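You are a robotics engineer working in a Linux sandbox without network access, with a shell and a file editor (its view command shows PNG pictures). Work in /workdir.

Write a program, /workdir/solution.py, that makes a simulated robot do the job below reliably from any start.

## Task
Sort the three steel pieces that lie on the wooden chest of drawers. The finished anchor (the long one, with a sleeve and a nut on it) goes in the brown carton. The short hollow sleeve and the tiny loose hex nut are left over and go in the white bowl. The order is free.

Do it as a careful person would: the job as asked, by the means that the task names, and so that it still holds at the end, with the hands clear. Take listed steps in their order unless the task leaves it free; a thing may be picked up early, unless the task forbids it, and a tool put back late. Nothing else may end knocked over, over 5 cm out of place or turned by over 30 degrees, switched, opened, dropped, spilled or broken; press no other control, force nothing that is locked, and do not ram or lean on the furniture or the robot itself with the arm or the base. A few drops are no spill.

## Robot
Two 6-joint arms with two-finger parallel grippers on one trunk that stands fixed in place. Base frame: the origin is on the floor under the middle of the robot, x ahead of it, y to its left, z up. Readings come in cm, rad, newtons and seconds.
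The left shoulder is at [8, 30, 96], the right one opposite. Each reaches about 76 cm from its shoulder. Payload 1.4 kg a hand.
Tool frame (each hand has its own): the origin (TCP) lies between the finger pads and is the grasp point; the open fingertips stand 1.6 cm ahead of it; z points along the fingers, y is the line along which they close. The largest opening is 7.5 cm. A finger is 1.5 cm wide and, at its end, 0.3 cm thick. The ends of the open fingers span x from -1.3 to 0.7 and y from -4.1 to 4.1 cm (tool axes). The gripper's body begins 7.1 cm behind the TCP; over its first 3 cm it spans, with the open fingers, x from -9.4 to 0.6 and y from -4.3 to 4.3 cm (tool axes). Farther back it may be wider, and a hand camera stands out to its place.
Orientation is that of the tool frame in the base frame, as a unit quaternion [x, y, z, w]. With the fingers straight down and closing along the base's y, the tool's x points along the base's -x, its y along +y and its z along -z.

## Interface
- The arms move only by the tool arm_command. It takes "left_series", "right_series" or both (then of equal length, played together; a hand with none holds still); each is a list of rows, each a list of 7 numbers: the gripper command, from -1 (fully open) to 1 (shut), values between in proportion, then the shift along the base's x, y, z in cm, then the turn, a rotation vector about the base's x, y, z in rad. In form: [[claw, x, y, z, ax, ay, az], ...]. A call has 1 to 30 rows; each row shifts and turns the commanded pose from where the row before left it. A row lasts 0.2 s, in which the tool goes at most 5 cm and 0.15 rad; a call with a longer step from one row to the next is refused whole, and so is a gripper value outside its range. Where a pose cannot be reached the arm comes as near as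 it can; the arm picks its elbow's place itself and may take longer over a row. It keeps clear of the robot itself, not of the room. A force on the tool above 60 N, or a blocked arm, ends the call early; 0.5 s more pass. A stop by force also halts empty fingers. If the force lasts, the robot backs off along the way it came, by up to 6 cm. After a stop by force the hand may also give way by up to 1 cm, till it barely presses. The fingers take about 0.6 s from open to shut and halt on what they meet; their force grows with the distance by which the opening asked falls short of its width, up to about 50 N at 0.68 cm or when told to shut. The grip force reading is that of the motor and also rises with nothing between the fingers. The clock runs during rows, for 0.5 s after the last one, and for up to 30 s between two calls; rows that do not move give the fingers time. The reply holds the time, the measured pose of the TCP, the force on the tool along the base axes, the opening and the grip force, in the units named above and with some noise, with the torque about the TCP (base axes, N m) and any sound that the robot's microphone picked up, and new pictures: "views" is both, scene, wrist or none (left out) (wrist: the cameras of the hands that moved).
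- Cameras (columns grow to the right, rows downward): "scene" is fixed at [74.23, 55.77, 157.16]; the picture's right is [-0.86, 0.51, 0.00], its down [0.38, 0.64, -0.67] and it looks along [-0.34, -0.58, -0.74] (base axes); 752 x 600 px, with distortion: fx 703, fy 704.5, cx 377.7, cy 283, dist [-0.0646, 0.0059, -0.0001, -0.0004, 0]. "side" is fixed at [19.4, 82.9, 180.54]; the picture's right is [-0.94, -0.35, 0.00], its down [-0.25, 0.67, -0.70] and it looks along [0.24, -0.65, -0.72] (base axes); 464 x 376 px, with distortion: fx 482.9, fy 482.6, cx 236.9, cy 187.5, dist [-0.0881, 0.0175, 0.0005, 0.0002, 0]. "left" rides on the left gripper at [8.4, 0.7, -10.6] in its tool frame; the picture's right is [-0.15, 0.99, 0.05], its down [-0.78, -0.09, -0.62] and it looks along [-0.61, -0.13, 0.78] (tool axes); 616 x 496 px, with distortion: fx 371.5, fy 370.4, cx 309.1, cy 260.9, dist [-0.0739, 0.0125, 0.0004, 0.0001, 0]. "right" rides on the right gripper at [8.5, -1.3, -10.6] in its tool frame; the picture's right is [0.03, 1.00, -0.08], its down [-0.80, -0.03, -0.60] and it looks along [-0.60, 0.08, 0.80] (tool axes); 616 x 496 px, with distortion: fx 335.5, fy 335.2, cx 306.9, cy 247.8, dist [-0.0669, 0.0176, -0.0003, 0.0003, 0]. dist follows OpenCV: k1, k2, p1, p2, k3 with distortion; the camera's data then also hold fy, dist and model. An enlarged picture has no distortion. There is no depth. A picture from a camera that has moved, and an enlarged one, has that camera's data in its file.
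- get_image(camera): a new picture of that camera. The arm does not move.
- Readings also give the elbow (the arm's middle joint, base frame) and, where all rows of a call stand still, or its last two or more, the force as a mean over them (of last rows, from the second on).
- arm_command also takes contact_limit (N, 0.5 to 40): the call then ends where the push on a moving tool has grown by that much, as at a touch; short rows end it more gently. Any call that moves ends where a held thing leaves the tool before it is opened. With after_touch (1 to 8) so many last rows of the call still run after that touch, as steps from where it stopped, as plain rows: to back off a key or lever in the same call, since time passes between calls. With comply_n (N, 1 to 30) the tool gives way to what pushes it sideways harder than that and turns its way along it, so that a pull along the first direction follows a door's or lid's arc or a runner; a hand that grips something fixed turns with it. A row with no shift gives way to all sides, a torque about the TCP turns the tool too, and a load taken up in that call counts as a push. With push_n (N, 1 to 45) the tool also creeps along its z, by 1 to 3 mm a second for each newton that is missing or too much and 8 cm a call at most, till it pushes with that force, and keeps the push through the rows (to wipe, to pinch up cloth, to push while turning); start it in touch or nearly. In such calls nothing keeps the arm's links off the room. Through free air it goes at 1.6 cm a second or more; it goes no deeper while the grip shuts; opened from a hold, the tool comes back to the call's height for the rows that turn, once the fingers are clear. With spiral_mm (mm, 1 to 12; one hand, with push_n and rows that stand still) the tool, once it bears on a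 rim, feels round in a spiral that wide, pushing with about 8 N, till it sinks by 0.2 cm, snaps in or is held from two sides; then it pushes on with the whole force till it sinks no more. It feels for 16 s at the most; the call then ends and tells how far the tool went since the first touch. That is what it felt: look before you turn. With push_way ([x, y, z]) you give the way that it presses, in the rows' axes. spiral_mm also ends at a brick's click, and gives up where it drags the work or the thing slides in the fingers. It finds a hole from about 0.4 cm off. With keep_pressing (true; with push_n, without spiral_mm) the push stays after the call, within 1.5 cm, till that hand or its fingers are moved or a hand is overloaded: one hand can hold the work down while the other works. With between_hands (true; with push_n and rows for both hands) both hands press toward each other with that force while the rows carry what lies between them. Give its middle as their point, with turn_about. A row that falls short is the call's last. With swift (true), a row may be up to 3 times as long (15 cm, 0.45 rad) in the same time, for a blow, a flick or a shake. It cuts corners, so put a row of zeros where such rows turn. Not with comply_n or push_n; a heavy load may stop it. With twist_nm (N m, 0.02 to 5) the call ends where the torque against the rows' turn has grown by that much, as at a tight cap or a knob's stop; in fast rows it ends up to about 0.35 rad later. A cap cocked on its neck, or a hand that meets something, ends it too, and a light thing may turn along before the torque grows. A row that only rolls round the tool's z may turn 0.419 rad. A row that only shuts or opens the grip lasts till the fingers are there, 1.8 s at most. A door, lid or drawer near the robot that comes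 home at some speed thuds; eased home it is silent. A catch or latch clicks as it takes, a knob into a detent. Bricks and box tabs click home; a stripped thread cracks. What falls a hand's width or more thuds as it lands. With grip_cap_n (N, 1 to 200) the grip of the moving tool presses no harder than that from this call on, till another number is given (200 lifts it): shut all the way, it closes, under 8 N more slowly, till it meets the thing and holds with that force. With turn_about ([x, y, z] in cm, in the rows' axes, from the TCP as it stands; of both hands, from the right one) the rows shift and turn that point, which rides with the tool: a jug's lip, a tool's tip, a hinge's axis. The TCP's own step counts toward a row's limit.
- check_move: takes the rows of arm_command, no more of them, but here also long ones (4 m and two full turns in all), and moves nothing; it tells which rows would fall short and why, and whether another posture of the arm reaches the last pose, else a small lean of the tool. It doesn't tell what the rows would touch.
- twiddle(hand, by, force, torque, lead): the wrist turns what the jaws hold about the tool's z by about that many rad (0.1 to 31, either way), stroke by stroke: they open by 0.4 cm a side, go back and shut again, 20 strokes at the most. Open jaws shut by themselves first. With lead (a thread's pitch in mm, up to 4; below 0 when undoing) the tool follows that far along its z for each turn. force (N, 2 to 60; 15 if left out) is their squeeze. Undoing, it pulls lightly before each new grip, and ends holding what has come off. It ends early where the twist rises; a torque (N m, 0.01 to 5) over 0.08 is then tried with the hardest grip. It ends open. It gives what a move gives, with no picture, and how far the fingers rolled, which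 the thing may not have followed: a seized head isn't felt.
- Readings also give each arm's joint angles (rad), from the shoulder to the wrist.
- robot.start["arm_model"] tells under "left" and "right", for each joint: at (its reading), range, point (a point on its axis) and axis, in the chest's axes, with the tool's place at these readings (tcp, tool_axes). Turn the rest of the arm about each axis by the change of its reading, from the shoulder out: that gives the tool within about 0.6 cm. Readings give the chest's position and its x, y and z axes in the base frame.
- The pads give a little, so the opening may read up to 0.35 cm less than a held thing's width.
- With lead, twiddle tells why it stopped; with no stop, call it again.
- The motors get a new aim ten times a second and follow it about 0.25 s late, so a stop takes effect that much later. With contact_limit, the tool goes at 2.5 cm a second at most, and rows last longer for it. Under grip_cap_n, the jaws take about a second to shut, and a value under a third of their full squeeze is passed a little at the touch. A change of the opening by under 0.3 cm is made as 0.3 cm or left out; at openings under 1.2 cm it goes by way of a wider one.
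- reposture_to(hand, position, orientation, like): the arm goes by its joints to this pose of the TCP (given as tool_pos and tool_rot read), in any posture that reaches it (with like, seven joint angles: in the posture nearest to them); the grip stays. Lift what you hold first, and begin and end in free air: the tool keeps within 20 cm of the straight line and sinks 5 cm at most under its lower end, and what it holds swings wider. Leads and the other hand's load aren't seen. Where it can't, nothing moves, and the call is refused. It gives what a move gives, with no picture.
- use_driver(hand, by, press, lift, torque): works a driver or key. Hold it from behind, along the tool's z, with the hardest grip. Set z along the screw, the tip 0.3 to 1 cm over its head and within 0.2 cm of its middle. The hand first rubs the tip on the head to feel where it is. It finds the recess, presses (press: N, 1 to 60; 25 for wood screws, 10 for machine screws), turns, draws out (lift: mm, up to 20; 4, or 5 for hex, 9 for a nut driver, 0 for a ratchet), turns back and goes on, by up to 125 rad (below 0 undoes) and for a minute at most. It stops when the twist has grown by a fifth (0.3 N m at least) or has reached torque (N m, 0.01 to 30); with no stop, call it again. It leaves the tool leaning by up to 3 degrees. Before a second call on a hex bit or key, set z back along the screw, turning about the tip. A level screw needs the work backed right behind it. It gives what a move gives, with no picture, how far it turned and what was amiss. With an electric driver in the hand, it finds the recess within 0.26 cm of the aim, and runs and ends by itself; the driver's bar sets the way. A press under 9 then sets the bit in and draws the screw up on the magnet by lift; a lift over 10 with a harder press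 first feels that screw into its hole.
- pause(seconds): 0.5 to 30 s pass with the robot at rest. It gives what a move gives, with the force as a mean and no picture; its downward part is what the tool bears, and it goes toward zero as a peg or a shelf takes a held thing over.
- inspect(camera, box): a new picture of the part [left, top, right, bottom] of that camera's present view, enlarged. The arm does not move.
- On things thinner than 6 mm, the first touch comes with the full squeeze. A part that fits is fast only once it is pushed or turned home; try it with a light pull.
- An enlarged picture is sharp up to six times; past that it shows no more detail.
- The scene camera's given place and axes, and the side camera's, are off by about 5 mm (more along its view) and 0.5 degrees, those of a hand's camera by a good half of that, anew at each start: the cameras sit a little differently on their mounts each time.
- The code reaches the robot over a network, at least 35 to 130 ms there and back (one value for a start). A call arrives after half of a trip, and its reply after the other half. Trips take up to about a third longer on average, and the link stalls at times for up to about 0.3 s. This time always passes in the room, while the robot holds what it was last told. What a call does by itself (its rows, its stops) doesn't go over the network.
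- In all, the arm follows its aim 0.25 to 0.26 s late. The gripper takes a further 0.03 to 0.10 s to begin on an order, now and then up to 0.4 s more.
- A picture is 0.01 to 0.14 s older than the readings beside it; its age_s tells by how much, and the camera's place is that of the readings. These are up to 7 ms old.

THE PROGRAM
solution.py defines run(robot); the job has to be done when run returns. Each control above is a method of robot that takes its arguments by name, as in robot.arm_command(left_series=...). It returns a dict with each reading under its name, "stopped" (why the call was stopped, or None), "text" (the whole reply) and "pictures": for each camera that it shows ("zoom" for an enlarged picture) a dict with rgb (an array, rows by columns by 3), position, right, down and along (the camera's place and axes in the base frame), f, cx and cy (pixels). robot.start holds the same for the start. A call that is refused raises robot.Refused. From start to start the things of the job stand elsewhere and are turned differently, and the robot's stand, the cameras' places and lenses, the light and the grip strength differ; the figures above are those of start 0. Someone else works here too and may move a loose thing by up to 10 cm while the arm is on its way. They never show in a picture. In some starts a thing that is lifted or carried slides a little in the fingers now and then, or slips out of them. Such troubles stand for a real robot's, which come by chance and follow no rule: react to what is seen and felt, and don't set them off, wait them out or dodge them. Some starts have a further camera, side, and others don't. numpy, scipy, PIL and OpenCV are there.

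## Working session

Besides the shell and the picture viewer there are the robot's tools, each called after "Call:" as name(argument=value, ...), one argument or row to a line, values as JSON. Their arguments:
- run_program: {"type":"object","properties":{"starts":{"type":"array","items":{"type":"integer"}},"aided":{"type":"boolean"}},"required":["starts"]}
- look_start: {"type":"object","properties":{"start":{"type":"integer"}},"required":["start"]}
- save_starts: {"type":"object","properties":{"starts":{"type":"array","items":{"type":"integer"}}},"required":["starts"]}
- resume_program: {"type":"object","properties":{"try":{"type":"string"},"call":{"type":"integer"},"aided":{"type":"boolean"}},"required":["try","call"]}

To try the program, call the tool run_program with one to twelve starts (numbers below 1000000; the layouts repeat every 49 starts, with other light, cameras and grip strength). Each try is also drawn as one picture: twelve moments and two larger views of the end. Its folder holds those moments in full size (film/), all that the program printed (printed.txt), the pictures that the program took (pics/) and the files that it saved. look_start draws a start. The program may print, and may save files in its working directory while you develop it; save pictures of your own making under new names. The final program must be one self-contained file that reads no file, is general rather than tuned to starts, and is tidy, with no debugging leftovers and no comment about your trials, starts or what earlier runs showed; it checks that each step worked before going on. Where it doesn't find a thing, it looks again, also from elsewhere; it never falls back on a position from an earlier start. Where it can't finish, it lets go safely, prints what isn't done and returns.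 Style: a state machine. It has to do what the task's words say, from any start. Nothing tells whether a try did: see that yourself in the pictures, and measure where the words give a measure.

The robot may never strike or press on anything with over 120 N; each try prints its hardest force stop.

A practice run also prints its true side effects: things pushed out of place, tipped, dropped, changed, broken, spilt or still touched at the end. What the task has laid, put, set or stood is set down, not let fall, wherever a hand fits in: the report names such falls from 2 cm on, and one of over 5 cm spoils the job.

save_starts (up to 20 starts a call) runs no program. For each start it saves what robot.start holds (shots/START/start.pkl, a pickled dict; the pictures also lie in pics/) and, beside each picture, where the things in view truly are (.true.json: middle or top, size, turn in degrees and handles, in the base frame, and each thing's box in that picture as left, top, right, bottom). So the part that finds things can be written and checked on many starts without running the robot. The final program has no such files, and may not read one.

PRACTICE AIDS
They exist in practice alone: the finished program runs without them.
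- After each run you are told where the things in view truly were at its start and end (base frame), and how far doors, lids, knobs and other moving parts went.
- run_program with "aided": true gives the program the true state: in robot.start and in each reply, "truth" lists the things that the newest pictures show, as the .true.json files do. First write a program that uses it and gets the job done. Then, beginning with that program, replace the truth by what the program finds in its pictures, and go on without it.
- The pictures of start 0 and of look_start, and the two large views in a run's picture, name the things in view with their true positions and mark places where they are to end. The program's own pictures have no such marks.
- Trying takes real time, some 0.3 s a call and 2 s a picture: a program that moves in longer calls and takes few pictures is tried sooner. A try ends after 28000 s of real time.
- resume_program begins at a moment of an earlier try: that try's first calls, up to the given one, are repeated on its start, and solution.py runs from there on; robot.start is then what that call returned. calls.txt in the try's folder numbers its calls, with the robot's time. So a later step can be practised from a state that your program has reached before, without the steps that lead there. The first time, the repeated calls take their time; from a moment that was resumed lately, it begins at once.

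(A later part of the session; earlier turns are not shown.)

```bash
cd /workdir/dev && wc -l src/*.py && cat src/00_head.py src/10_view.py
```

```text
  106 src/00_head.py
  251 src/10_view.py
  207 src/20_things.py
  143 src/25_pieces.py
  244 src/30_arm.py
  156 src/40_plan.py
  288 src/50_job.py
 1395 total
"""Sorts three steel pieces: the anchor into the carton, the sleeve and the nut into the bowl.

The scene camera gives a chart of the wood grain on top of the chest. Pictures from the hands are
matched to that chart, which tells where each hand truly is. The containers, the obstacles and the
pieces are fitted as simple solids, the grasps and set-downs are planned against those, and a state
machine (class Job) carries the steps out and checks each of them.

Lengths are in cm and angles in rad, in the base frame unless a name or comment says otherwise.
"""
import copy
from collections import Counter, namedtuple
from enum import Enum, auto
from functools import cached_property

import cv2
import numpy as np
from scipy.optimize import least_squares
from scipy.spatial.transform import Rotation

UP = np.array([0.0, 0.0, 1.0])
USUAL_HEIGHT = 86.0  # the sizes of things are given for a chest of this height and scale with it


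class Trouble(Exception):
    """A step did not work out."""


# ---------------------------------------------------------------------------------------------
# Geometry and image helpers
# ---------------------------------------------------------------------------------------------

def spin(axis, angle):
    """Rotation matrices about the coordinate axis 0, 1 or 2."""
    angle = np.asarray(angle, float)
    i, j = (axis + 1) % 3, (axis + 2) % 3
    matrix = np.zeros(angle.shape + (3, 3))
    matrix[..., axis, axis] = 1
    matrix[..., i, i] = matrix[..., j, j] = np.cos(angle)
    matrix[..., j, i] = np.sin(angle)
    matrix[..., i, j] = -np.sin(angle)
    return matrix


def turn_between(first, second):
    """Rotation vectors that take the orientations `first` to `second`."""
    return Rotation.from_matrix(second @ np.swapaxes(first, -1, -2)).as_rotvec()


def carried(points, pos, rot):
    """Points of a body (n by 3) for each of the body's poses."""
    return pos[..., None, :] + points @ np.swapaxes(rot, -1, -2)


def at_height(xy, z):
    xy = np.asarray(xy, float)
    return np.concatenate([xy, np.broadcast_to(z, xy.shape[:-1])[..., None]], -1)


def circle(count):
    angle = np.arange(count) * 2 * np.pi / count
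    return np.stack([np.cos(angle), np.sin(angle)], -1)


def extent(outline):
    """How far a flat outline reaches in each of 16 directions."""
    return (outline @ circle(16).T).max(-2)


def length(vectors):
    return np.sqrt(np.einsum("...i,...i", vectors, vectors))


def box_distance(points, half_sides):
    """Signed distance from a box round the origin."""
    over = abs(points) - half_sides
    return length(over.clip(0)) + np.minimum(over.max(-1), 0)


def blur(image, sigma):
    return cv2.GaussianBlur(np.asarray(image, np.float32), (0, 0), sigma)


def disc(radius):
    return cv2.getStructuringElement(cv2.MORPH_ELLIPSE, (2 * radius + 1,) * 2)


def sample(image, pixels):
    """The image at a two-dimensional array of pixel positions; zero outside it."""
    where = np.clip(pixels, -9, 9999).astype(np.float32)
    return cv2.remap(np.asarray(image, np.float32), where, None, cv2.INTER_LINEAR)


def minimise(cost, seeds, spread, bounds, rounds, brood):
    """Random search that breeds from the best candidates with a shrinking spread."""
    random = np.random.default_rng(0)
    pool, costs = seeds, cost(seeds)
    for shrink in np.geomspace(1, 0.06, rounds):
        best = np.argsort(costs)[:int(8 + 20 * shrink)]
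        parent, ahead, behind = pool[random.choice(best, (3, brood))]
        scatter = shrink * spread * random.standard_normal(parent.shape)
        share = random.random((brood, 1)) ** 2
        young = np.clip(parent + share * scatter + 0.7 * (1 - share) * (ahead - behind), *bounds)
        pool, costs = np.concatenate([pool[best], young]), np.r_[costs[best], cost(young)]
    return pool[costs.argmin()], costs.min()


# ---------------------------------------------------------------------------------------------
# Pictures, and where they were taken from
# ---------------------------------------------------------------------------------------------

class View:
    """A picture with its camera model and colour classes."""

    def __init__(self, picture):
        self.pos = np.array(picture["position"], float)
        axes = np.array([picture[name] for name in ("right", "down", "along")])
        self.rot = Rotation.from_matrix(axes.T).as_matrix()
        self.focal = np.array([picture["f"], picture.get("fy", picture["f"])], np.float32)
        self.centre = np.array([picture["cx"], picture["cy"]], np.float32)
        self.dist = np.array(picture.get("dist", np.zeros(5)), np.float32)
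        self.log = np.log(blur(picture["rgb"], 0.7) + 2)
        self.light = self.log.mean(-1)
        red, green, blue = cv2.split(blur(self.log, 0.8))
        warmth, tint = red - blue, green - (red + blue) / 2
        # Colours count from that of the wood, the commonest warm one, to undo any colour cast.
        counts, tones = np.histogram(warmth, 20, (0.16, 0.76))
        tone = tones[1 + np.argmax(counts[1:] * (counts[1:] > counts[:-1]))] + 0.015
        typical = abs(warmth - tone) <= abs(warmth - tone).min() + 0.04
        self.warmth, tint = warmth - np.float32(tone), tint - np.median(tint[typical])
        self.light -= np.median(self.light[typical])
        self.yellow = (self.warmth > 0.25) & (tint > 0.15)
        self.brown = (self.warmth > -0.2) & (tint < 0.12)
        self.grey = (self.warmth < -0.2) & (tint < 0.12)
        self.wood = cv2.erode((self.brown & (self.warmth < 0.25)).astype(np.uint8), disc(2))

    def moved(self, pos, rot):
        other = copy.copy(self)
        other.pos, other.rot = pos, rot
        return other

    def bulge(self, flat):
        square = np.minimum(flat[..., :1] ** 2 + flat[..., 1:] ** 2, 2.5)
        return 1 + square * (self.dist[0] + square * self.dist[1])

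    def project(self, points):
        own = (points - self.pos.astype(points.dtype)) @ self.rot.astype(points.dtype)
        flat = own[..., :2] / np.maximum(own[..., 2:], 0.01)
        return self.centre + self.focal * flat * self.bulge(flat)

    def meet(self, pixels, z):
        """Where the rays through the pixels meet the level plane at height z."""
        flat = seen = (np.asarray(pixels) - self.centre) / self.focal
        for _ in range(5):
            flat = seen / self.bulge(flat)
        ray = at_height(flat, 1.0) @ self.rot.T
        return self.pos + ray * (z - self.pos[2]) / np.minimum(ray[..., 2:], -1e-3)

    @cached_property
    def edges(self):
        """Edge strength (0 to 1) times the cosine and sine of twice the gradient's direction."""
        across, down = (cv2.Sobel(self.log, -1, *order, scale=0.125) for order in ((1, 0), (0, 1)))
        xx, yy, xy = (across ** 2).mean(-1), (down ** 2).mean(-1), (across * down).mean(-1)
        return blur(np.dstack([xx - yy, 2 * xy]) / (xx + yy + 0.045 ** 2)[..., None], 1.0)

    @cached_property
    def pale(self):
        return self.grey & (self.light > -0.35)

    @cached_property
    def card(self):
        """Cardboard has the hue of the wood, but sharp edges and a shaded inside."""
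        inner = cv2.erode(self.brown.astype(np.uint8), disc(4))
        creased = np.clip(5 * blur(length(self.edges) * inner, 9) - 0.3, 0, 1)
        shaded = np.clip(-2 * self.light - 0.2, 0, 1)
        return self.brown * (creased + shaded) / 2

    @cached_property
    def yellow_extent(self):
        mask = cv2.erode(self.yellow.astype(np.uint8), disc(2))
        patches, _ = cv2.findContours(mask, cv2.RETR_EXTERNAL, cv2.CHAIN_APPROX_SIMPLE)
        return extent(max(patches, key=cv2.contourArea)[:, 0]) + 1 if patches else -np.inf

    @cached_property
    def outlines(self):
        """Outlines of the patches that are greyer than the wood or card all round them."""
        chill = blur(self.warmth * self.wood, 10) / (blur(self.wood, 10) + 1e-3) - self.warmth
        _, labels, boxes, _ = cv2.connectedComponentsWithStats((chill > 0.17).astype(np.uint8))
        outlines = []
        for label in np.flatnonzero((boxes[:, 4] > 20) & (boxes[:, 4] < 8000)):
            patch = labels == label
            if chill[patch].max() > 0.3 and patch[1:-1, 1:-1].sum() == boxes[label, 4]:
                outlines.append(cv2.convexHull(cv2.findNonZero(patch.astype(np.uint8)))[:, 0])
        return outlines


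class FixedCamera:
    """A camera in the room, whose enlarged pictures are used."""

    def __init__(self, robot, name):
        self.robot, self.name = robot, name
        self.whole = View(robot.start["pictures"][name])
        self.pos, self.turn = self.whole.pos, np.eye(3)

    def picture(self, area):
        """An enlarged picture of the area (ranges of x and y) of the top."""
        corners = [(x, y, USUAL_HEIGHT) for x in area[0] for y in area[1]]
        last = np.array(self.whole.light.shape[::-1]) - 1
        pixels = self.whole.project(np.array(corners))
        box = np.r_[pixels.min(0).clip(0, last - 60), pixels.max(0).clip(60, last)]
        reply = self.robot.inspect(camera=self.name, box=box.astype(int).tolist())
        view = View(reply["pictures"]["zoom"])
        return view.moved(self.pos, self.turn @ view.rot)

    def calibrate(self, view, chart):
        """Corrects the camera's pose by the chart, and returns the view corrected likewise."""
        fitted = chart.register(view) or view
        self.pos, self.turn = fitted.pos, fitted.rot @ view.rot.T @ self.turn
        return fitted


class Chart:
    """The wood grain on the top of the chest, seen from above."""

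    CORNER, SIZE = np.array([28.0, -62.0]), np.array([66.0, 112.0])
    HALF_PATCH = np.array([1.8, 3.0])

    def __init__(self, views, height, cell=0.125):
        self.height, self.cell = height, cell
        shape = (self.SIZE / cell).astype(int)
        xy = self.CORNER + cell * np.moveaxis(np.indices(shape), 0, -1)
        self.points = np.ascontiguousarray(at_height(xy, height), np.float32)
        self.grain, self.known = np.zeros(shape, np.float32), np.zeros(shape, bool)
        self.inward, self.front = np.array([1.0, 0.0]), self.CORNER[0]
        for view in views:
            self.add(view)

    def depth(self, points):
        """How far the points lie behind the front edge."""
        return points[..., :2] @ self.inward - self.front

    def covers(self, points, span=3.0):
        """Whether the points lie over the top, with charted wood within the span."""
        near = cv2.blur(self.known[::4, ::4].astype(np.float32), (int(span / self.cell / 2),) * 2)
        cells = (np.reshape(points, (1, -1, 3))[..., 1::-1] - self.CORNER[::-1]) / (4 * self.cell)
        return (self.depth(points) > -0.5) & (sample(near, cells)[0] > 0.1)

    def flatten(self, view):
        """The grain that a view shows, on the chart's grid, and the mask of where it does."""
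        pixels = view.project(self.points)
        sharp_range = np.sqrt(0.5 * view.focal[0] * max(view.pos[2] - self.height, 0))
        known = (sample(view.wood, pixels) > 0.99) & (self.depth(self.points) > 0)
        known &= length(self.points - view.pos.astype(np.float32)) < sharp_range
        light = sample(view.light, pixels) * known
        fine, coarse = (blur(light, size / self.cell) / (blur(known, size / self.cell) + 1e-6)
                        for size in (0.12, 0.55))
        return np.clip(fine - coarse, -0.04, 0.04) * known, known

    def add(self, view):
        grain, known = self.flatten(view)
        self.grain = np.where(self.known, self.grain, grain)
        self.known |= known

    def find_front(self, views):
        """The front edge runs along the grain; before it, views and chart no longer agree."""
        agreement = np.zeros_like(self.grain)
        for grain, known in map(self.flatten, views):
            gain = grain * self.grain - 0.15 * (grain ** 2 + self.grain ** 2)
            agreement += np.sign(blur(gain, 2)) * (known & self.known)
        dx, dy = (slope[agreement > 0] for slope in np.gradient(self.grain))
        angle = np.angle(np.exp(2j * np.arctan2(dy, dx)).sum()) / 2
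        self.inward, self.front = np.array([np.cos(angle), np.sin(angle)]), 0.0
        strips = (self.depth(self.points) / self.cell).clip(0).astype(int)
        votes = np.bincount(strips.ravel(), agreement.ravel()) - 60
        self.front = votes.cumsum().argmin() * self.cell
        self.known &= self.depth(self.points) > 0
        self.grain *= self.known

    def matches(self, view, reach):
        """Patches of the view found again within `reach`: from, to, and a weight matrix each."""
        grain, known = self.flatten(view)
        half = np.round(self.HALF_PATCH / self.cell).astype(int)
        size, step, pad = 2 * half + 1, np.round(0.8 * half).astype(int), int(reach / self.cell)
        cover = cv2.blur(known.astype(np.float32), tuple(size[::-1]))
        cover = cover[half[0]:-half[0]:step[0], half[1]:-half[1]:step[1]]
        chart, found = np.pad(self.grain, pad), []
        for i, j in np.argwhere(cover > 0.65) * step:
            score = cv2.matchTemplate(chart[i:i + size[0] + 2 * pad, j:j + size[1] + 2 * pad],
                                      grain[i:i + size[0], j:j + size[1]], cv2.TM_CCORR_NORMED)
            a, b = np.unravel_index(score.argmax(), score.shape)
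            if score[a, b] < 0.45 or not (0 < a < 2 * pad and 0 < b < 2 * pad):
                continue
            peak = score[a - 1:a + 2, b - 1:b + 2].astype(float)
            skew = (peak[0, 2] + peak[2, 0] - peak[0, 0] - peak[2, 2]) / 4
            bend = np.array([[peak[:, 1] @ [-1, 2, -1], skew], [skew, peak[1] @ [-1, 2, -1]]])
            if np.linalg.det(bend) < 1e-9:
                continue
            slope = [(peak[2, 1] - peak[0, 1]) / 2, (peak[1, 2] - peak[1, 0]) / 2]
            shift = np.array([a, b]) - pad + np.linalg.solve(bend, slope).clip(-2, 2)
            here = self.points[i + half[0], j + half[1], :2]
            weight = 4 * np.linalg.cholesky(bend / (1.05 - peak[1, 1])).T / self.cell
            found.append((here, here + self.cell * shift, weight))
        return found

    def align(self, view, reach):
        """The view with its camera moved to fit the chart, and how many patches then agree."""
        found = self.matches(view, reach)
        if len(found) < 10:
            return view, 0
        here, there, weight = map(np.array, zip(*found))
        squeeze = np.array([1, 0.5])  # a match is less sharp along the grain
        _, good = cv2.findHomography(here * squeeze, there * squeeze, cv2.RANSAC, 0.2 + reach / 30)
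        if good is None or good.sum() < 10:
            return view, 0
        here, there, weight = (column[good.ravel() > 0] for column in (here, there, weight))
        rays = at_height(here, self.height) - view.pos

        def misfit(change):
            pos, ray = view.pos + change[3:], Rotation.from_rotvec(change[:3]).apply(rays)
            hit = pos[:2] + ray[:, :2] * (self.height - pos[2]) / np.minimum(ray[:, 2:], -1e-3)
            miss = weight @ (hit - there)[..., None]
            return np.r_[miss.ravel(), change[:3] / (0.02 * reach), change[3:] / (0.6 * reach)]

        fit = least_squares(misfit, np.zeros(6), loss="soft_l1", x_scale=[0.03] * 3 + [1] * 3)
        rot = Rotation.from_rotvec(fit.x[:3]).as_matrix() @ view.rot
        agreeing = length(fit.fun[:-6].reshape(-1, 2)) < 2.5
        return view.moved(view.pos + fit.x[3:], rot), agreeing.sum()

    def register(self, view):
        """The view with its true camera pose, or None if the grain doesn't settle it."""
        trials = [(view, (1.2, 0.6)), (view, (4.0, 1.2))]
        trials += [(view.moved(view.pos, spin(axis, angle) @ view.rot), (4.0, 1.2))
                   for axis in (1, 0, 2) for angle in (-0.06, 0.06)]
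        best, most = None, 0
        for fitted, reaches in trials:
            for reach in reaches + (0.6,):
                fitted, count = self.align(fitted, reach)
            surplus = count - 25 - 300 * length(turn_between(view.rot, fitted.rot))
            if surplus > most:
                best, most = fitted, surplus
            if most > 30:
                break
        return best


def find_height(tiles, views):
    """Height of the top: that at which a hand's view fits the scene camera's. None if none does."""
    eye = tiles[0].pos[2]
    charts = [Chart(tiles, height, 0.2) for height in np.arange(76.0, 97.0, 2.5)]
    for view in views:
        chart, fitted, count = max(((chart, *chart.align(view, 4.0)) for chart in charts),
                                   key=lambda trial: trial[2])
        fitted, count = chart.align(fitted, 1.2)
        if count >= 50:
            return eye + (chart.height - eye) * (view.pos[2] - eye) / (fitted.pos[2] - eye)
    return None
```

```bash
cd /workdir/dev && cat src/20_things.py src/25_pieces.py
```

```text
# ---------------------------------------------------------------------------------------------
# The containers and obstacles
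# ---------------------------------------------------------------------------------------------

class Solid:
    """A thing on the top that is found by fitting its edges and colour in several views.

    Its state is x, y, yaw, scale and a stretch of its length and of its height. The model consists
    of `lines` (point, direction, and the side from which it shows) and of `skin` points. The hand
    tries to keep MARGIN away from it.
    """

    YAWS = (0.0,) * 3
    STRETCH = 0.0
    MARGIN = 1.0

    def __init__(self, name, colour, size):
        self.name, self.colour, self.nominal = name, colour, np.array(size)
        self.state, self.floor = None, None
        self.lines, self.skin = (np.array(part, np.float32) for part in self.model())

    @property
    def pos(self):
        return at_height(self.state[:2], self.floor)

    @property
    def size(self):
        """Half the length, half the width, and the height."""
        return self.sizes(self.state)

    def sizes(self, states):
        stretch = np.stack([states[..., 4], 0 * states[..., 4], states[..., 5]], -1)
        return self.nominal * self.floor / USUAL_HEIGHT * states[..., 3:4] * (1 + stretch)

    def local(self, points):
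        return (points - self.pos) @ spin(2, self.state[2])

    def scores(self, states, views):
        """How well each state fits, summed over the views."""
        shape = (spin(2, states[:, 2]) * self.sizes(states)[:, None]).astype(np.float32)
        pos = at_height(states[:, :2], self.floor).astype(np.float32)
        points = carried(self.lines[:, 0], pos, shape)
        ahead = carried(self.lines[:, 0] + 0.05 * self.lines[:, 1], pos, shape)
        facing = carried(self.lines[:, 2], 0 * pos, shape)
        total = np.zeros(len(states))
        for view in views:
            pixels = view.project(points)
            u, v = np.moveaxis(view.project(ahead) - pixels, -1, 0)
            cos, sin = np.moveaxis(sample(view.edges, pixels), -1, 0)
            along = (cos * (v * v - u * u) - sin * 2 * u * v) / (u * u + v * v + 1e-9)
            shown = np.einsum("...i,...i", facing, view.pos.astype(np.float32) - points) > 0
            edges = (along * shown).sum(1) / shown.sum(1).clip(1)
            total += (edges + 0.1) * self.likeness(view, pos, shape)
        return total

    def likeness(self, view, pos, shape):
        """How well the colour agrees, from 0 to 1."""
        skin = view.project(carried(self.skin, pos, shape))
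        return np.sqrt(sample(getattr(view, self.colour), skin).mean(1))

    def may_stand(self, spots, chart):
        return chart.depth(spots) > 2

    def likely_spots(self, views, spots):
        core = spots[:, None] + (self.skin[::3] * self.nominal * [0.5, 0.5, 1]).astype(np.float32)
        votes = sum(sample(getattr(v, self.colour), v.project(core)).mean(1) for v in views)
        return spots[np.argsort(-votes)[:4000 // len(self.YAWS)], :2]

    def fit(self, views, seeds, spread):
        limit = np.array([np.inf, np.inf, np.inf, 0.12, self.STRETCH, self.STRETCH])
        middle = np.array([0, 0, 0, 1, 0, 0])
        state, cost = minimise(lambda states: -self.scores(states, views), np.array(seeds),
                               np.array(spread), (middle - limit, middle + limit), 8, 300)
        return state, -cost

    def find(self, views, spots):
        """Looks for the thing round the given spots on the top."""
        self.floor = float(spots[0, 2])
        seeds = [[*spot, yaw, (0.94, 1.0, 1.06)[(i + j) % 3], 0, 0]
                 for i, spot in enumerate(self.likely_spots(views, spots))
                 for j, yaw in enumerate(self.YAWS)]
        state, score = self.fit(views, seeds, [0.8, 0.8, 0.1, 0.06, 0.06, 0.06])
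        state, score = self.fit(views, [state], [0.3, 0.3, 0.04, 0.03, 0.04, 0.04])
        if score > 0.7:
            self.state = state
        return score

    def follow(self, views, spots):
        """Takes up a new place where the thing fits clearly better; tells whether it has."""
        near = spots[length(spots - self.pos) < 14]
        seeds = [[*spot, self.state[2] + yaw, *self.state[3:]]
                 for spot in self.likely_spots(views, near) for yaw in set(self.YAWS)]
        state, score = self.fit(views, seeds + [self.state], [0.6, 0.6, 0.08, 0, 0, 0])
        moved = score > max(0.5, 1.25 * self.scores(self.state[None], views)[0] + 0.1)
        if moved:
            self.state = state
        return moved


class Box(Solid):
    """An open box."""

    YAWS = np.arange(15) * np.pi / 15
    WALL = 0.5

    def model(self):
        lines, skin = [], []
        for out in at_height(circle(4), 0):
            along = np.cross(UP, out)
            inner = 1 - self.WALL / abs(out @ self.nominal)
            for part in np.linspace(-0.75, 0.75, 5):
                foot = out + part * along
                lines += [(foot, along, out), (foot + UP, along, UP),
                          (inner * out + part * along + UP, along, UP)]
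                skin += [0.85 * foot + z * UP for z in (0.3, 0.9)]
            lines += [(out + end * along + z * UP, UP, out)
                      for end in (-0.92, 0.92) for z in (0.3, 0.7)]
        return lines, skin

    def inside(self, points):
        """How far the points lie within the walls, seen from above."""
        return -box_distance(self.local(points)[..., :2], self.size[:2] - self.WALL)

    def holds(self, piece):
        return self.inside(piece.centre) > 0

    def bottom(self, points):
        """Height of the inner surface below the points."""
        return np.full(points.shape[:-1], self.floor + 0.3)

    def distance(self, points):
        section = np.stack([self.inside(points) + self.WALL / 2, points[..., 2] - self.floor], -1)
        return box_distance(section, [self.WALL / 2, self.size[2]])


class Bin(Box):
    """A box of no fixed proportions, which the hand keeps out of altogether."""

    STRETCH = 0.15
    MARGIN = 2.0
    CORNERS = np.array([(x, y, z) for x in (-1, 1) for y in (-1, 1) for z in (0, 1)], np.float32)

    def likeness(self, view, pos, shape):
        """The outline also has to take in all that is yellow."""
        outside = view.yellow_extent - extent(view.project(carried(self.CORNERS, pos, shape)))
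        outside *= length(pos - view.pos)[:, None] / view.focal[0]
        return super().likeness(view, pos, shape) * np.exp(-0.6 * outside.clip(0, 3).mean(1))

    def distance(self, points):
        return box_distance(self.local(points), self.size + UP)


class Bowl(Solid):
    """Part of a sphere's shell, with a flat bottom."""

    MARGIN = 1.2
    CENTRE = 1.09  # height of the sphere's centre over that of the rim

    def model(self):
        rim = at_height(circle(40), 0)
        return ([(out + UP, np.cross(UP, out), UP) for out in rim],
                [0.94 * np.sin(angle) * out + self.CENTRE * (1 - np.cos(angle)) * UP
                 for angle in (0.6, 0.9, 1.2, 1.45) for out in rim[::4]])

    def inside(self, points):
        return self.size[0] - length(points[..., :2] - self.state[:2])

    def holds(self, piece):
        return self.inside(piece.centre) > 0.6 * self.size[0]

    def bottom(self, points):
        out = (1 - self.inside(points) / self.size[0]).clip(0.42, 1)
        return self.floor + self.CENTRE * self.size[2] * (1 - np.sqrt(1 - out ** 2))

    def distance(self, points):
        radius, centre = self.size[0], self.floor + self.CENTRE * self.size[2]
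        out, down = radius - self.inside(points), centre - points[..., 2]
        angle = np.arctan2(out, down).clip(0.85, 1.46)
        return np.hypot(out - radius * np.sin(angle), down - radius * np.cos(angle)) - 0.2


class Lamp(Solid):
    """The desk lamp, found by its round foot at the back right. Its shade hangs out forward."""

    MARGIN = 3.0
    SHADE = (((-20.7, 7.5, 35.0), 7.8), ((-16.0, 5.8, 40.0), 6.0))  # spheres, in the chest's axes

    def model(self):
        rim = at_height(circle(32), 0)
        return ([(out, np.cross(UP, out), out) for out in rim]
                + [(out + UP, np.cross(UP, out), -out) for out in rim],
                [r * out + UP for r in (0.5, 0.9) for out in rim[::2]])

    def may_stand(self, spots, chart):
        depth = chart.depth(spots) * USUAL_HEIGHT / chart.height
        return (spots[:, 1] < -18) & (depth > 31) & (depth < 41)

    def inside(self, points):
        return self.size[0] - length(points[..., :2] - self.state[:2])

    def distance(self, points):
        own, scale = self.local(points), self.floor / USUAL_HEIGHT
        foot = np.maximum(-self.inside(points), own[..., 2] - self.size[2])
        shade = [scale * (length(own / scale - centre) - radius) for centre, radius in self.SHADE]
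        return np.min([foot] + shade, 0)


# ---------------------------------------------------------------------------------------------
# The steel pieces, and the room as a whole
# ---------------------------------------------------------------------------------------------

Blob = namedtuple("Blob", "view outline weight")
Form = namedtuple("Form", "name half_length radius upright likelihood")
FORMS = (Form("anchor", 3.0, 0.62, False, 1.0),
         Form("sleeve", 2.08, 0.57, False, 1.0), Form("sleeve", 2.08, 0.57, True, 0.6),
         Form("nut", 0.3, 0.68, True, 1.0), Form("nut", 0.3, 0.68, False, 0.7))


class Piece:
    """A steel piece on the top, as a cylinder. Its state is x, y, yaw and scale."""

    MARGIN = 0.8

    def __init__(self, form, floor, blob):
        self.form, self.floor, self.blobs, self.support = form, floor, [], 0.0
        rims = np.concatenate([at_height(form.radius * circle(16), end * form.half_length)
                               for end in (-1, 1)])
        self.rims = rims if form.upright else rims[:, ::-1]
        self.rest = self.rims[:, 2].max()
        shadow = blob.view.meet(blob.outline, floor + self.rest)[:, :2]
        middle, sides, angle = cv2.minAreaRect(shadow.astype(np.float32))
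        yaw = np.radians(angle + 90 * (sides[0] < sides[1]))
        self.state = np.array([*middle, yaw, floor / USUAL_HEIGHT])

    @property
    def centre(self):
        return at_height(self.state[:2], self.floor + self.rest * self.state[3])

    @property
    def axis(self):
        return UP if self.form.upright else spin(2, np.arctan(np.tan(self.state[2])))[:, 0]

    @property
    def size(self):
        """Half the length, and the radius."""
        return self.state[3] * np.array([self.form.half_length, self.form.radius])

    def distance(self, points):
        along = (points - self.centre) @ self.axis
        across = length(points - self.centre - along[..., None] * self.axis)
        return box_distance(np.stack([along, across], -1), self.size)

    def misfit(self, state, blob):
        """How far the outline overshoots the blob in each direction, in standard errors."""
        pos = at_height(state[:2], self.floor + self.rest * state[3])
        outline = blob.view.project(carried(self.rims * state[3], pos, spin(2, state[2])))
        over = extent(outline) - extent(blob.outline)
        return over / (1 + 0.07 * blob.view.focal[0] / length(pos - blob.view.pos))

    def mismatch(self, blob):
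        return np.mean(self.misfit(self.state, blob) ** 2)

    def fit(self, blobs_by_view):
        """Fits the piece to the best blob of each view that has one like it."""
        nearest = (min(blobs, key=self.mismatch) for blobs in blobs_by_view if blobs)
        self.blobs = [blob for blob in nearest if self.mismatch(blob) < 20]

        def misfits(state):
            odd_size = 30 * (state[3] - self.floor / USUAL_HEIGHT)
            return np.hstack([odd_size] + [b.weight * self.misfit(state, b) for b in self.blobs])

        self.state = least_squares(misfits, self.state, ftol=1e-3).x
        belief = self.form.likelihood / (1 + (misfits(self.state)[0] / 4) ** 4)
        self.support = belief * sum(b.weight / (1 + self.mismatch(b)) for b in self.blobs)

    def excludes(self, other):
        return (self.distance(other.centre) < 0.4
                or any(mine is theirs for mine in self.blobs for theirs in other.blobs))


class Room:
    """What is known of the top of the chest and of the things on it."""

    def __init__(self, chart):
        self.chart, self.pieces = chart, {}
        self.carton = Box("carton", "card", [5.78, 4.34, 5.3])
        self.bowl = Bowl("bowl", "pale", [7.42, 7.42, 6.85])
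        self.bin = Bin("bin", "yellow", [11.8, 7.4, 12.5])
        self.lamp = Lamp("lamp", "pale", [8.5, 8.5, 1.6])

    @property
    def solids(self):
        return [s for s in (self.bowl, self.bin, self.carton, self.lamp) if s.state is not None]

    def free_spots(self, solid):
        """Where on the top the solid could stand."""
        spots = self.chart.points[::8, ::8].reshape(-1, 3)
        spots = spots[self.chart.covers(spots, 12.0) & solid.may_stand(spots, self.chart)]
        for other in self.solids:
            if other is not solid:
                spots = spots[other.inside(spots) < -2]
        return spots

    def find_solids(self, views):
        for solid in (self.bowl, self.bin, self.carton, self.lamp):
            if solid.state is None:
                solid.find(views, self.free_spots(solid))
        if self.lamp.state is not None:
            self.lamp.state[2] = np.arcsin(self.chart.inward[1])

    def follow_solids(self, views):
        """Tells whether any of the loose ones has been moved."""
        loose = [solid for solid in self.solids if solid is not self.lamp]
        return any([solid.follow(views, self.free_spots(solid)) for solid in loose])

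    def blobs(self, view):
        """The steel-coloured patches on the top; those that may be partly hidden weigh less."""
        found = []
        for outline in view.outlines:
            rim = view.meet(outline, self.chart.height + 0.5)
            if self.chart.covers(rim.mean(0)):
                rays = (view.pos - rim) / length(view.pos - rim)[:, None]
                sight_lines = rim + np.arange(1, 30, 0.5)[:, None, None] * rays
                hidden = any(solid.distance(sight_lines).min() < 0.3 for solid in self.solids)
                found.append(Blob(view, outline, 0.3 if hidden else 1.0))
        return found

    def sight_pieces(self, views):
        """The pieces that the views show at the level of the top, by name."""
        blobs_by_view = [self.blobs(view) for view in views]
        guesses = [Piece(form, self.chart.height, blob)
                   for blobs in blobs_by_view for blob in blobs for form in FORMS]
        for guess in guesses:
            guess.fit(blobs_by_view)
        accepted = []
        for guess in sorted(guesses, key=lambda guess: -guess.support):
            if guess.support > 0.3 and not any(other.excludes(guess) for other in accepted):
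                accepted.append(guess)
        return {piece.form.name: piece for piece in reversed(accepted)}

    def crowding(self, points, radii, extra=0.0):
        """For sets of spheres: 0 if they keep all margins, 1 for each thing that they touch."""
        bulk = (radii > 0.9) & (self.chart.depth(points) > -radii - 2)
        over_top = np.where(bulk, points[..., 2] - self.chart.height, np.inf)
        gaps = [(thing.distance(points), thing.MARGIN)
                for thing in self.solids + list(self.pieces.values())] + [(over_top, 1.5)]
        return sum((1 - (gap - radii).min(-1) / (margin + extra)).clip(0) ** 2
                   for gap, margin in gaps)
```

```bash
cd /workdir/dev && cat src/30_arm.py src/40_plan.py
```

```text
# ---------------------------------------------------------------------------------------------
# The arms
# ---------------------------------------------------------------------------------------------

FULL_OPENING = 7.5
TIP = np.array([0.55, 0.0, 1.55])  # tool axes: between those corners of the fingers that lie lowest
ACROSS = np.array([0.0, 1.0, 0.0])
Load = namedtuple("Load", "beads radius")  # a held piece, as a row of spheres in the tool's axes


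def attitude(heading, tilt, roll=0.0, lean=0.0):
    """The fingers point down, tilted toward the heading and leaning to its side."""
    return spin(2, heading) @ spin(0, lean) @ spin(1, np.pi - tilt) @ spin(2, roll)


def hand_spheres():
    """Rows of x, y, z (tool axes, shut), radius, and the share of the opening that adds to y."""
    spheres = [(-4.4, 0, -12, 3, 0), (-4.4, 0, -16.6, 3, 0)]
    spheres += [(x, 0, -12, 1, 0) for x in (1, 3.5, 6)]
    spheres += [(x, 0, -8.2, 1.2, 0) for x in (-0.5, -8.3)]
    for side in (-1, 1):
        spheres += [(x, side * 3.3, -8.2, 1.2, 0) for x in (-0.5, -3.1, -5.7, -8.3)]
        for back in (0, 0.7, 1.5, 2.4, 3.4, 4.5, 5.7, 7):
            radius = 0.18 + 0.135 * back
            spheres.append((0.6 - radius, side * radius, 1.42 - back, radius, side / 2))
            spheres.append((-0.4 - 1.2 * back, side * radius / 2, 1.42 - back,
                            0.1 + radius / 2, side / 2))
    return np.array(spheres)


class Chain:
    """Kinematics of an arm, with joint angles that count from the arm standing straight up."""

    USED = [0, 1, 3, 4, 5, 6]

    def __init__(self, start, hand):
        model, chest = start["arm_model"][hand], np.array(start["chest position"])
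        point = np.array(model["point"])[self.USED] + chest
        axis = np.array(model["axis"])[self.USED]
        tcp, rot = np.array(model["tcp"]) + chest, np.array(model["tool_axes"]).T
        self.base = at_height(point[0, :2], point[1, 2])
        self.offset = length(point[1] - self.base)
        self.links = (length(point[2] - point[1]), length(point[3] - point[2]),
                      length(np.cross(point[4] - point[3], axis[4])))
        wrist = point[5] + axis[5] * ((point[4] - point[5]) @ axis[5])
        self.tool = (tcp - wrist) @ rot
        self.bias = np.zeros(6)
        self.zero, self.at = self.inverse(tcp, rot), np.array(model["at"])[self.USED]
        plane = spin(2, self.zero[0]) @ spin(1, self.zero[1:4].sum())
        own_axes = np.array([UP, plane[:, 1], plane[:, 1], plane[:, 1], plane[:, 0], rot[:, 2]])
        self.sign = np.sign((own_axes * axis).sum(1))
        ends = np.array([self.angles(end) for end in np.transpose(model["range"])])
        self.low, self.high = ends.min(0) + 0.07, ends.max(0) - 0.07
        self.low[2] = 0.2  # the elbow stays bent

    def angles(self, reading):
        return self.zero + self.sign * (np.array(reading)[self.USED] - self.at)

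    @staticmethod
    def wrist_angles(turn, rot):
        """The pitch of the last link and the angles of the two joints behind it."""
        own = spin(2, -turn) @ rot
        return (np.arctan2(own[..., 0, 2], own[..., 2, 2]) % (2 * np.pi),
                -np.arcsin(own[..., 1, 2].clip(-1, 1)), np.arctan2(own[..., 1, 0], own[..., 1, 1]))

    def inverse(self, pos, rot):
        """Joint angles for poses of the TCP. Out of reach, the elbow's angle is negative."""
        wrist = pos - rot @ self.tool - self.base
        turn = np.arctan2(wrist[..., 1], wrist[..., 0])
        pitch, swing, roll = self.wrist_angles(turn, rot)
        upper, fore, last = self.links
        out = length(wrist[..., :2]) - self.offset - last * np.sin(pitch)
        up = wrist[..., 2] - last * np.cos(pitch)
        cosine = (out ** 2 + up ** 2 - upper ** 2 - fore ** 2) / (2 * upper * fore)
        elbow = np.arccos(cosine.clip(-1, 1)) - 2 * (cosine - 1).clip(0, 0.5)
        shoulder = np.arctan2(out, up) - np.angle(upper + fore * np.exp(1j * elbow))
        angles = turn, shoulder, elbow, pitch - shoulder - elbow, swing, roll
        return np.stack(angles, -1) - self.bias

    def frames(self, joints):
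        """The joints' places from shoulder to wrist, and the axes of the last link and the tool."""
        joints = joints + self.bias
        turn = spin(2, joints[..., 0])
        places = [self.base + self.offset * turn[..., 0]]
        for index, link in enumerate(self.links):
            axes = turn @ spin(1, joints[..., 1:index + 2].sum(-1))
            places.append(places[-1] + link * axes[..., 2])
        return places, axes, axes @ spin(0, joints[..., 4]) @ spin(2, joints[..., 5])

    def forward(self, joints):
        places, _, rot = self.frames(joints)
        return places[-1] + rot @ self.tool, rot

    def tip(self, joints):
        pos, rot = self.forward(joints)
        return pos + rot @ TIP

    def strain(self, joints):
        """How far the joints lie outside their comfortable ranges."""
        return np.maximum(self.low - joints, joints - self.high).clip(0).sum(-1)

    def adjust(self, joints, pos, rot):
        """Offsets the wrist's joints and shifts the base so that the joints give this pose."""
        pitch, swing, roll = self.wrist_angles(joints[0], rot)
        self.bias = np.r_[0, 0, 0, pitch - joints[1:4].sum(), swing - joints[4], roll - joints[5]]
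        self.base = self.base + pos - self.forward(joints)[0]


class Arm:
    """One arm. `nominal` gives poses as the robot reads them, `chain` as they are on the chart."""

    def __init__(self, robot, hand):
        self.robot, self.hand = robot, hand
        self.nominal, self.chain = Chain(robot.start, hand), Chain(robot.start, hand)
        self.reply, self.opening, self.load = robot.start, FULL_OPENING, None
        self.aim = self.joints
        view = View(robot.start["pictures"][hand])
        rot = Rotation.from_quat(self.reading("tool_rot")).as_matrix()
        self.eye, self.eye_rot = (view.pos - self.reading("tool_pos")) @ rot, rot.T @ view.rot
        self.spheres = np.vstack([hand_spheres(), [*(self.eye - 1.2 * self.eye_rot[:, 2]), 2, 0]])

    def reading(self, name):
        return self.reply[f"{self.hand}_{name}"]

    @property
    def joints(self):
        return self.nominal.angles(self.reading("joint angles"))

    @property
    def tip(self):
        return self.chain.tip(self.joints)

    @property
    def holding(self):
        return self.opening == 0 and 0.15 < self.reading("grip_width") < 2.2

    def hull(self, joints, opening, load=None):
        """Centres and radii of spheres that stand for the arm, the hand and its load."""
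        (_, elbow, bend, wrist), axes, rot = self.chain.frames(joints)
        spheres = self.spheres
        if load is not None:
            spheres = np.vstack([spheres, [(*bead, load.radius, 0) for bead in load.beads]])
        own = spheres[:, :3] + np.multiply.outer(opening, spheres[:, 4:] * ACROSS)
        links = [bend + share * (elbow - bend) for share in (0, 0.3, 0.6)]
        motor = [wrist - ahead * axes[..., 0] for ahead in (3, 7)]
        centres = carried(own + self.chain.tool, wrist, rot), np.stack(links + motor, -2)
        return np.concatenate(centres, -2), np.r_[spheres[:, 3], 4.5, 3.5, 3.5, 3.4, 3.4]

    def station(self, angles):
        """The posture with the given angles, the first of which turns toward the robot's middle."""
        return np.r_[angles, 0, 0] * [-np.sign(self.nominal.base[1]), 1, 1, 1, 1, 1]

    def shifted(self, joints, shift):
        pos, rot = self.chain.forward(joints)
        goal = self.chain.inverse(pos + shift, rot)
        lack = max(self.chain.low[2] - goal[2], 0)  # out of reach, the arm points the right way
        return goal + lack * np.array([0, -0.5, 1, -0.5, 0, 0])

    def is_near(self, goal):
        (here, there), rot = self.chain.forward(np.array([self.joints, goal]))
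        return length(there - here) < 2.5 and length(turn_between(*rot)) < 0.2

    def camera_pose(self, joints):
        pos, rot = self.chain.forward(joints)
        return pos + rot @ self.eye, rot @ self.eye_rot

    def picture(self):
        view = View(self.robot.get_image(camera=self.hand)["pictures"][self.hand])
        return view.moved(*self.camera_pose(self.joints))

    def calibrate(self, view, joints):
        """Takes the camera's pose in the view as the true one for these joint angles."""
        rot = view.rot @ self.eye_rot.T
        self.chain.adjust(joints, view.pos - rot @ self.eye, rot)

    def calibrate_eye(self, views):
        """Corrects the camera's place on the hand by where the open fingertips show."""
        red = np.max([view.log[..., 0] for view in views], 0)  # only the fingers are dark in all
        tips = TIP + np.outer([-1, 1], ACROSS) * (self.reading("grip_width") / 2 + 0.19)
        seen = []
        for pixel in views[0].moved(self.eye, self.eye_rot).project(tips):
            grid = pixel + np.dstack(np.meshgrid(*[np.arange(-28, 28, 0.25)] * 2))
            window = sample(red, grid)
            dark, bright = np.percentile(window[-16:], 10), np.percentile(window[:100], 25)
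            _, labels = cv2.connectedComponents((window < (dark + bright) / 2).astype(np.uint8))
            finger = grid[labels == labels[-1, window[-1].argmin()]]
            top = finger[:, 1].min()
            seen.append([finger[finger[:, 1] < top + 3, 0].mean(), top])
        fit = least_squares(
            lambda eye: (views[0].moved(eye, self.eye_rot).project(tips) - seen).ravel(), self.eye)
        if abs(fit.fun).max() < 2 and length(fit.x - self.eye) < 1.6:
            self.eye = fit.x

    def command(self, steps):
        grip = np.full(len(steps), 1 - 2 * self.opening / FULL_OPENING)
        self.reply = self.robot.arm_command(**{f"{self.hand}_series": np.c_[grip, steps].tolist()})
        if self.reply["stopped"] or "out of reach" in self.reply["text"]:
            self.aim = self.joints
            raise Trouble(f"the {self.hand} arm stopped: {self.reply['stopped'] or 'out of reach'}")

    def move(self, *goals, pace=2.5):
        """Goes through the postures, by at most `pace` in a row."""
        path = [self.aim]
        for goal in goals:
            pos, rot = self.nominal.forward(np.linspace(path[-1], goal, 11))
            shift, turn = length(np.diff(pos, axis=0)), length(turn_between(rot[:-1], rot[1:]))
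            rows = 1 + int(10 * max(shift.max() / pace, turn.max() / 0.1))
            path += list(np.linspace(path[-1], goal, rows + 1)[1:])
        pos, rot = self.nominal.forward(np.array(path))
        steps = np.c_[np.diff(pos, axis=0), turn_between(rot[:-1], rot[1:])]
        for first in range(0, len(steps), 30):
            self.command(steps[first:first + 30])
        self.aim = path[-1]

    def set_opening(self, opening):
        self.opening = opening
        self.command(np.zeros((3, 6)))

    def settle(self, goal):
        """Makes up for the distance by which the soft joints stay short of the goal."""
        for _ in range(2):
            if length(self.tip - self.chain.tip(goal)) > 0.35:
                self.move(self.aim + 0.8 * (goal - self.joints), pace=0.25)

    def feel(self, origin, goal, step, within):
        """Creeps from one posture to another, till it is there or lags too far behind its aim.

        Over the last stretch, `within`, a light touch is enough to end the move.
        """
        start, way = self.chain.tip(origin), self.chain.tip(goal) - self.chain.tip(origin)
        total, stalled = length(way), False
        for _ in range(int((total + 5) / step)):
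            done, aimed = (self.chain.tip(np.array([self.joints, self.aim])) - start) @ way / total
            if done > total - 0.2:
                return True
            if aimed - done > (0.9 if stalled and done > total - within else 2.0):
                break
            stray = self.joints - origin - (goal - origin) * done / total
            advance = (goal - origin) * min(step, total - done) / total
            self.move(self.aim + advance - (0.2 if stalled else 0.7) * stray, pace=0.2)
            stalled = (self.tip - start) @ way / total - done < 0.25 * step
        return False


# ---------------------------------------------------------------------------------------------
# Planning
# ---------------------------------------------------------------------------------------------

class Plan:
    """A choice of some numbers, within their LIMITS, that has the least cost."""

    def __init__(self, arm, room):
        self.arm, self.room = arm, room
        self.choice, self.cost = np.mean(self.LIMITS, 1), np.inf
        self.improve(0)

    def improve(self, gain=0.3):
        """Chooses anew, if that lowers the cost by the gain."""
        low, high = np.transpose(self.LIMITS)
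        seeds = np.random.default_rng(0).triangular(low, (low + high) / 2, high, (1500, len(low)))
        choice, cost = minimise(self.costs, np.vstack([self.choice, seeds]), (high - low) / 8,
                                (low, high), 25, 200)
        self.cost = self.costs(self.choice[None])[0]
        if cost < self.cost - gain:
            self.choice, self.cost = choice, cost


class Grasp(Plan):
    """How the fingers come down astride a piece, with their tips on the top."""

    Choice = namedtuple("Choice", "heading tilt lean along opening back aside")
    LIMITS = Choice((-1.9, 1.9), (0.05, 0.75), (-0.12, 0.12), (-0.6, 0.6), (2.6, 5.0), (-0.2, 1.4),
                    (-1.0, 1.0))
    NEAR, HOVER = 2.0, 6.5

    def __init__(self, arm, room, piece, tilt):
        self.piece, self.wanted_tilt = piece, tilt
        super().__init__(arm, room)

    @property
    def opening(self):
        return self.Choice(*self.choice).opening

    def postures(self, choices, rise):
        choice = self.Choice(*choices.T)
        turn = spin(2, choice.heading)
        rot = attitude(choice.heading, choice.tilt, lean=choice.lean)
        slant = max(rise - self.NEAR, 0)
        offset = np.stack([-0.25 - slant * choice.back, slant * choice.aside,
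                           rise + abs(choice.lean) * choice.opening / 2], -1)
        spot = self.piece.centre + np.outer(choice.along, self.piece.size[0] * self.piece.axis)
        tip = at_height(spot[:, :2], self.piece.floor) + (turn @ offset[..., None])[..., 0]
        return self.arm.chain.inverse(tip - rot @ TIP, rot)

    def posture(self, rise):
        """The joint angles with the fingertips that far above the top."""
        return self.postures(self.choice[None], rise)[0]

    def costs(self, choices):
        choice, total = self.Choice(*choices.T), 0
        for rise, extra in ((self.HOVER, 1.5), (3.0, 0.4), (0.0, 0.2)):
            joints = self.postures(choices, rise)
            total += 4 * self.room.crowding(*self.arm.hull(joints, choice.opening), extra)
            total += 100 * self.arm.chain.strain(joints)
        askew = spin(2, choice.heading)[..., 1] @ self.piece.axis
        return (total + 6 * askew ** 2 + 30 * askew ** 6 + 60 * choice.lean ** 2
                + 8 * (choice.tilt - self.wanted_tilt) ** 2 + 3 * choice.along ** 2
                + 0.3 * (choice.opening - 4) ** 2 + (choice.back - 0.6) ** 2 + choice.aside ** 2
                + 0.5 * joints[:, 4] ** 2 + 0.3 * joints[:, 5] ** 2)

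    def miss(self, joints):
        """How far the fingertips are from their place, as a multiple of what does no harm."""
        offset = self.arm.chain.tip(joints) - self.arm.chain.tip(self.posture(0))
        ahead = 0.25 + 0.2 * self.piece.size[0] * (not self.piece.form.upright)
        return abs(offset @ spin(2, self.Choice(*self.choice).heading) / [ahead, 0.7, 0.5]).max()

    def load(self, joints):
        """The piece as it lies in the fingers once they have shut in this posture."""
        pos, rot = self.arm.chain.forward(joints)
        centre, axis = np.array([self.piece.centre - pos, self.piece.axis]) @ rot * (1 - ACROSS)
        half_length, radius = self.piece.size
        reach = max(half_length - radius / 2, 0) * axis / length(axis)
        return Load(np.linspace(centre - reach, centre + reach, 5), radius)


class SetDown(Plan):
    """How a load is lowered into a container, from just above the level of its rim."""

    Choice = namedtuple("Choice", "x y rise heading tilt roll slant_x slant_y raised_tilt")
    LIMITS = Choice((-4, 4), (-4, 4), (-2, 4), (-1.9, 1.9), (0.0, 1.2), (-1.6, 1.6), (-1.2, 0.8),
                    (-1.0, 1.0), (-0.15, 0.3))
    OPENING = 2.6

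    def __init__(self, arm, room, container, load):
        self.container, self.load = container, load
        super().__init__(arm, room)

    def postures(self, choices):
        """The postures above the rim and at the bottom, and the load's beads at the bottom."""
        choice, container = self.Choice(*choices.T), self.container
        rot = attitude(choice.heading, choice.tilt, choice.roll)
        raised = attitude(choice.heading, choice.tilt + choice.raised_tilt, choice.roll)
        centre = self.load.beads.mean(0)
        corners = [(x, side * self.OPENING / 2, TIP[2]) for x in (-0.55, 0.55) for side in (-1, 1)]
        spot = container.pos + at_height(choices[:, :2], 0)
        beads = carried(self.load.beads - centre, spot, rot)
        underside = np.hstack([beads - self.load.radius * UP, carried(corners - centre, spot, rot)])
        rise = (container.bottom(underside) - underside[..., 2]).max(1) + choice.rise.clip(0)
        climb = (container.floor + container.size[2] + 2.5 - underside[..., 2].min(1) - rise).clip(1)
        low = spot + np.outer(rise, UP)
        high = low + climb[:, None] * at_height(np.c_[choice.slant_x, choice.slant_y], 1)
        return (self.arm.chain.inverse(high - raised @ centre, raised),
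                self.arm.chain.inverse(low - rot @ centre, rot), beads + rise[:, None, None] * UP)

    def ends(self):
        above, below, _ = self.postures(self.choice[None])
        return above[0], below[0]

    def fall(self, joints):
        """How far the middle of the load would fall from these postures."""
        pos, rot = self.arm.chain.forward(joints)
        height = (pos + rot @ self.load.beads.mean(0))[..., 2]
        return height - self.load.radius - self.container.bottom(self.container.pos)

    def costs(self, choices):
        choice = self.Choice(*choices.T)
        above, below, beads = self.postures(choices)
        joints = np.linspace(above, below, 4)
        crowding = self.room.crowding(*self.arm.hull(joints, self.OPENING, self.load), 0.5).max(0)
        astray = (1 + self.load.radius - self.container.inside(beads).min(1)).clip(0)
        fall = self.fall(below).clip(0)
        return (2 * crowding + 100 * crowding ** 3 + 10 * astray ** 2 + 0.5 * fall + 0.5 * fall ** 2
                + 100 * self.arm.chain.strain(joints).sum(0) + 0.1 * (choice.x ** 2 + choice.y ** 2)
                + 0.5 * (choice.slant_x ** 2 + choice.slant_y ** 2) + 3 * choice.raised_tilt ** 2
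                + 0.5 * below[:, 4] ** 2 + 0.3 * below[:, 5] ** 2)


def route(arm, room, goal):
    """Postures that lead the arm to the goal, clear of all things and with its load over the top."""
    start = arm.joints
    middle = (start + goal) / 2

    def costs(vias):
        joints = np.concatenate([np.linspace(start, vias, 9), np.linspace(vias, goal, 9)[1:]])
        tips = arm.chain.tip(joints)
        risk = room.crowding(*arm.hull(joints[1:-1], arm.opening, arm.load), 1.5)
        risk += (room.chart.height + 2 - tips[1:-1, :, 2]).clip(0)
        if arm.load is not None:
            risk += 0.1 * (4 - room.chart.depth(tips[1:-1])).clip(0)
        detour = length(np.diff(tips, axis=0)).sum(0) - length(tips[-1] - tips[0])
        return (10 * (risk.mean(0) + risk.max(0)) + 100 * arm.chain.strain(vias) + 0.05 * detour
                + 0.3 * length(vias - middle) ** 2)

    if costs(middle[None])[0] < 0.3:
        return [goal]
    seeds = middle + np.vstack([np.zeros(6), np.random.default_rng(0).normal(0, 0.2, (200, 6))])
    via, _ = minimise(costs, seeds, np.full(6, 0.15), (arm.chain.low, arm.chain.high), 8, 80)
    return [via, goal]
```

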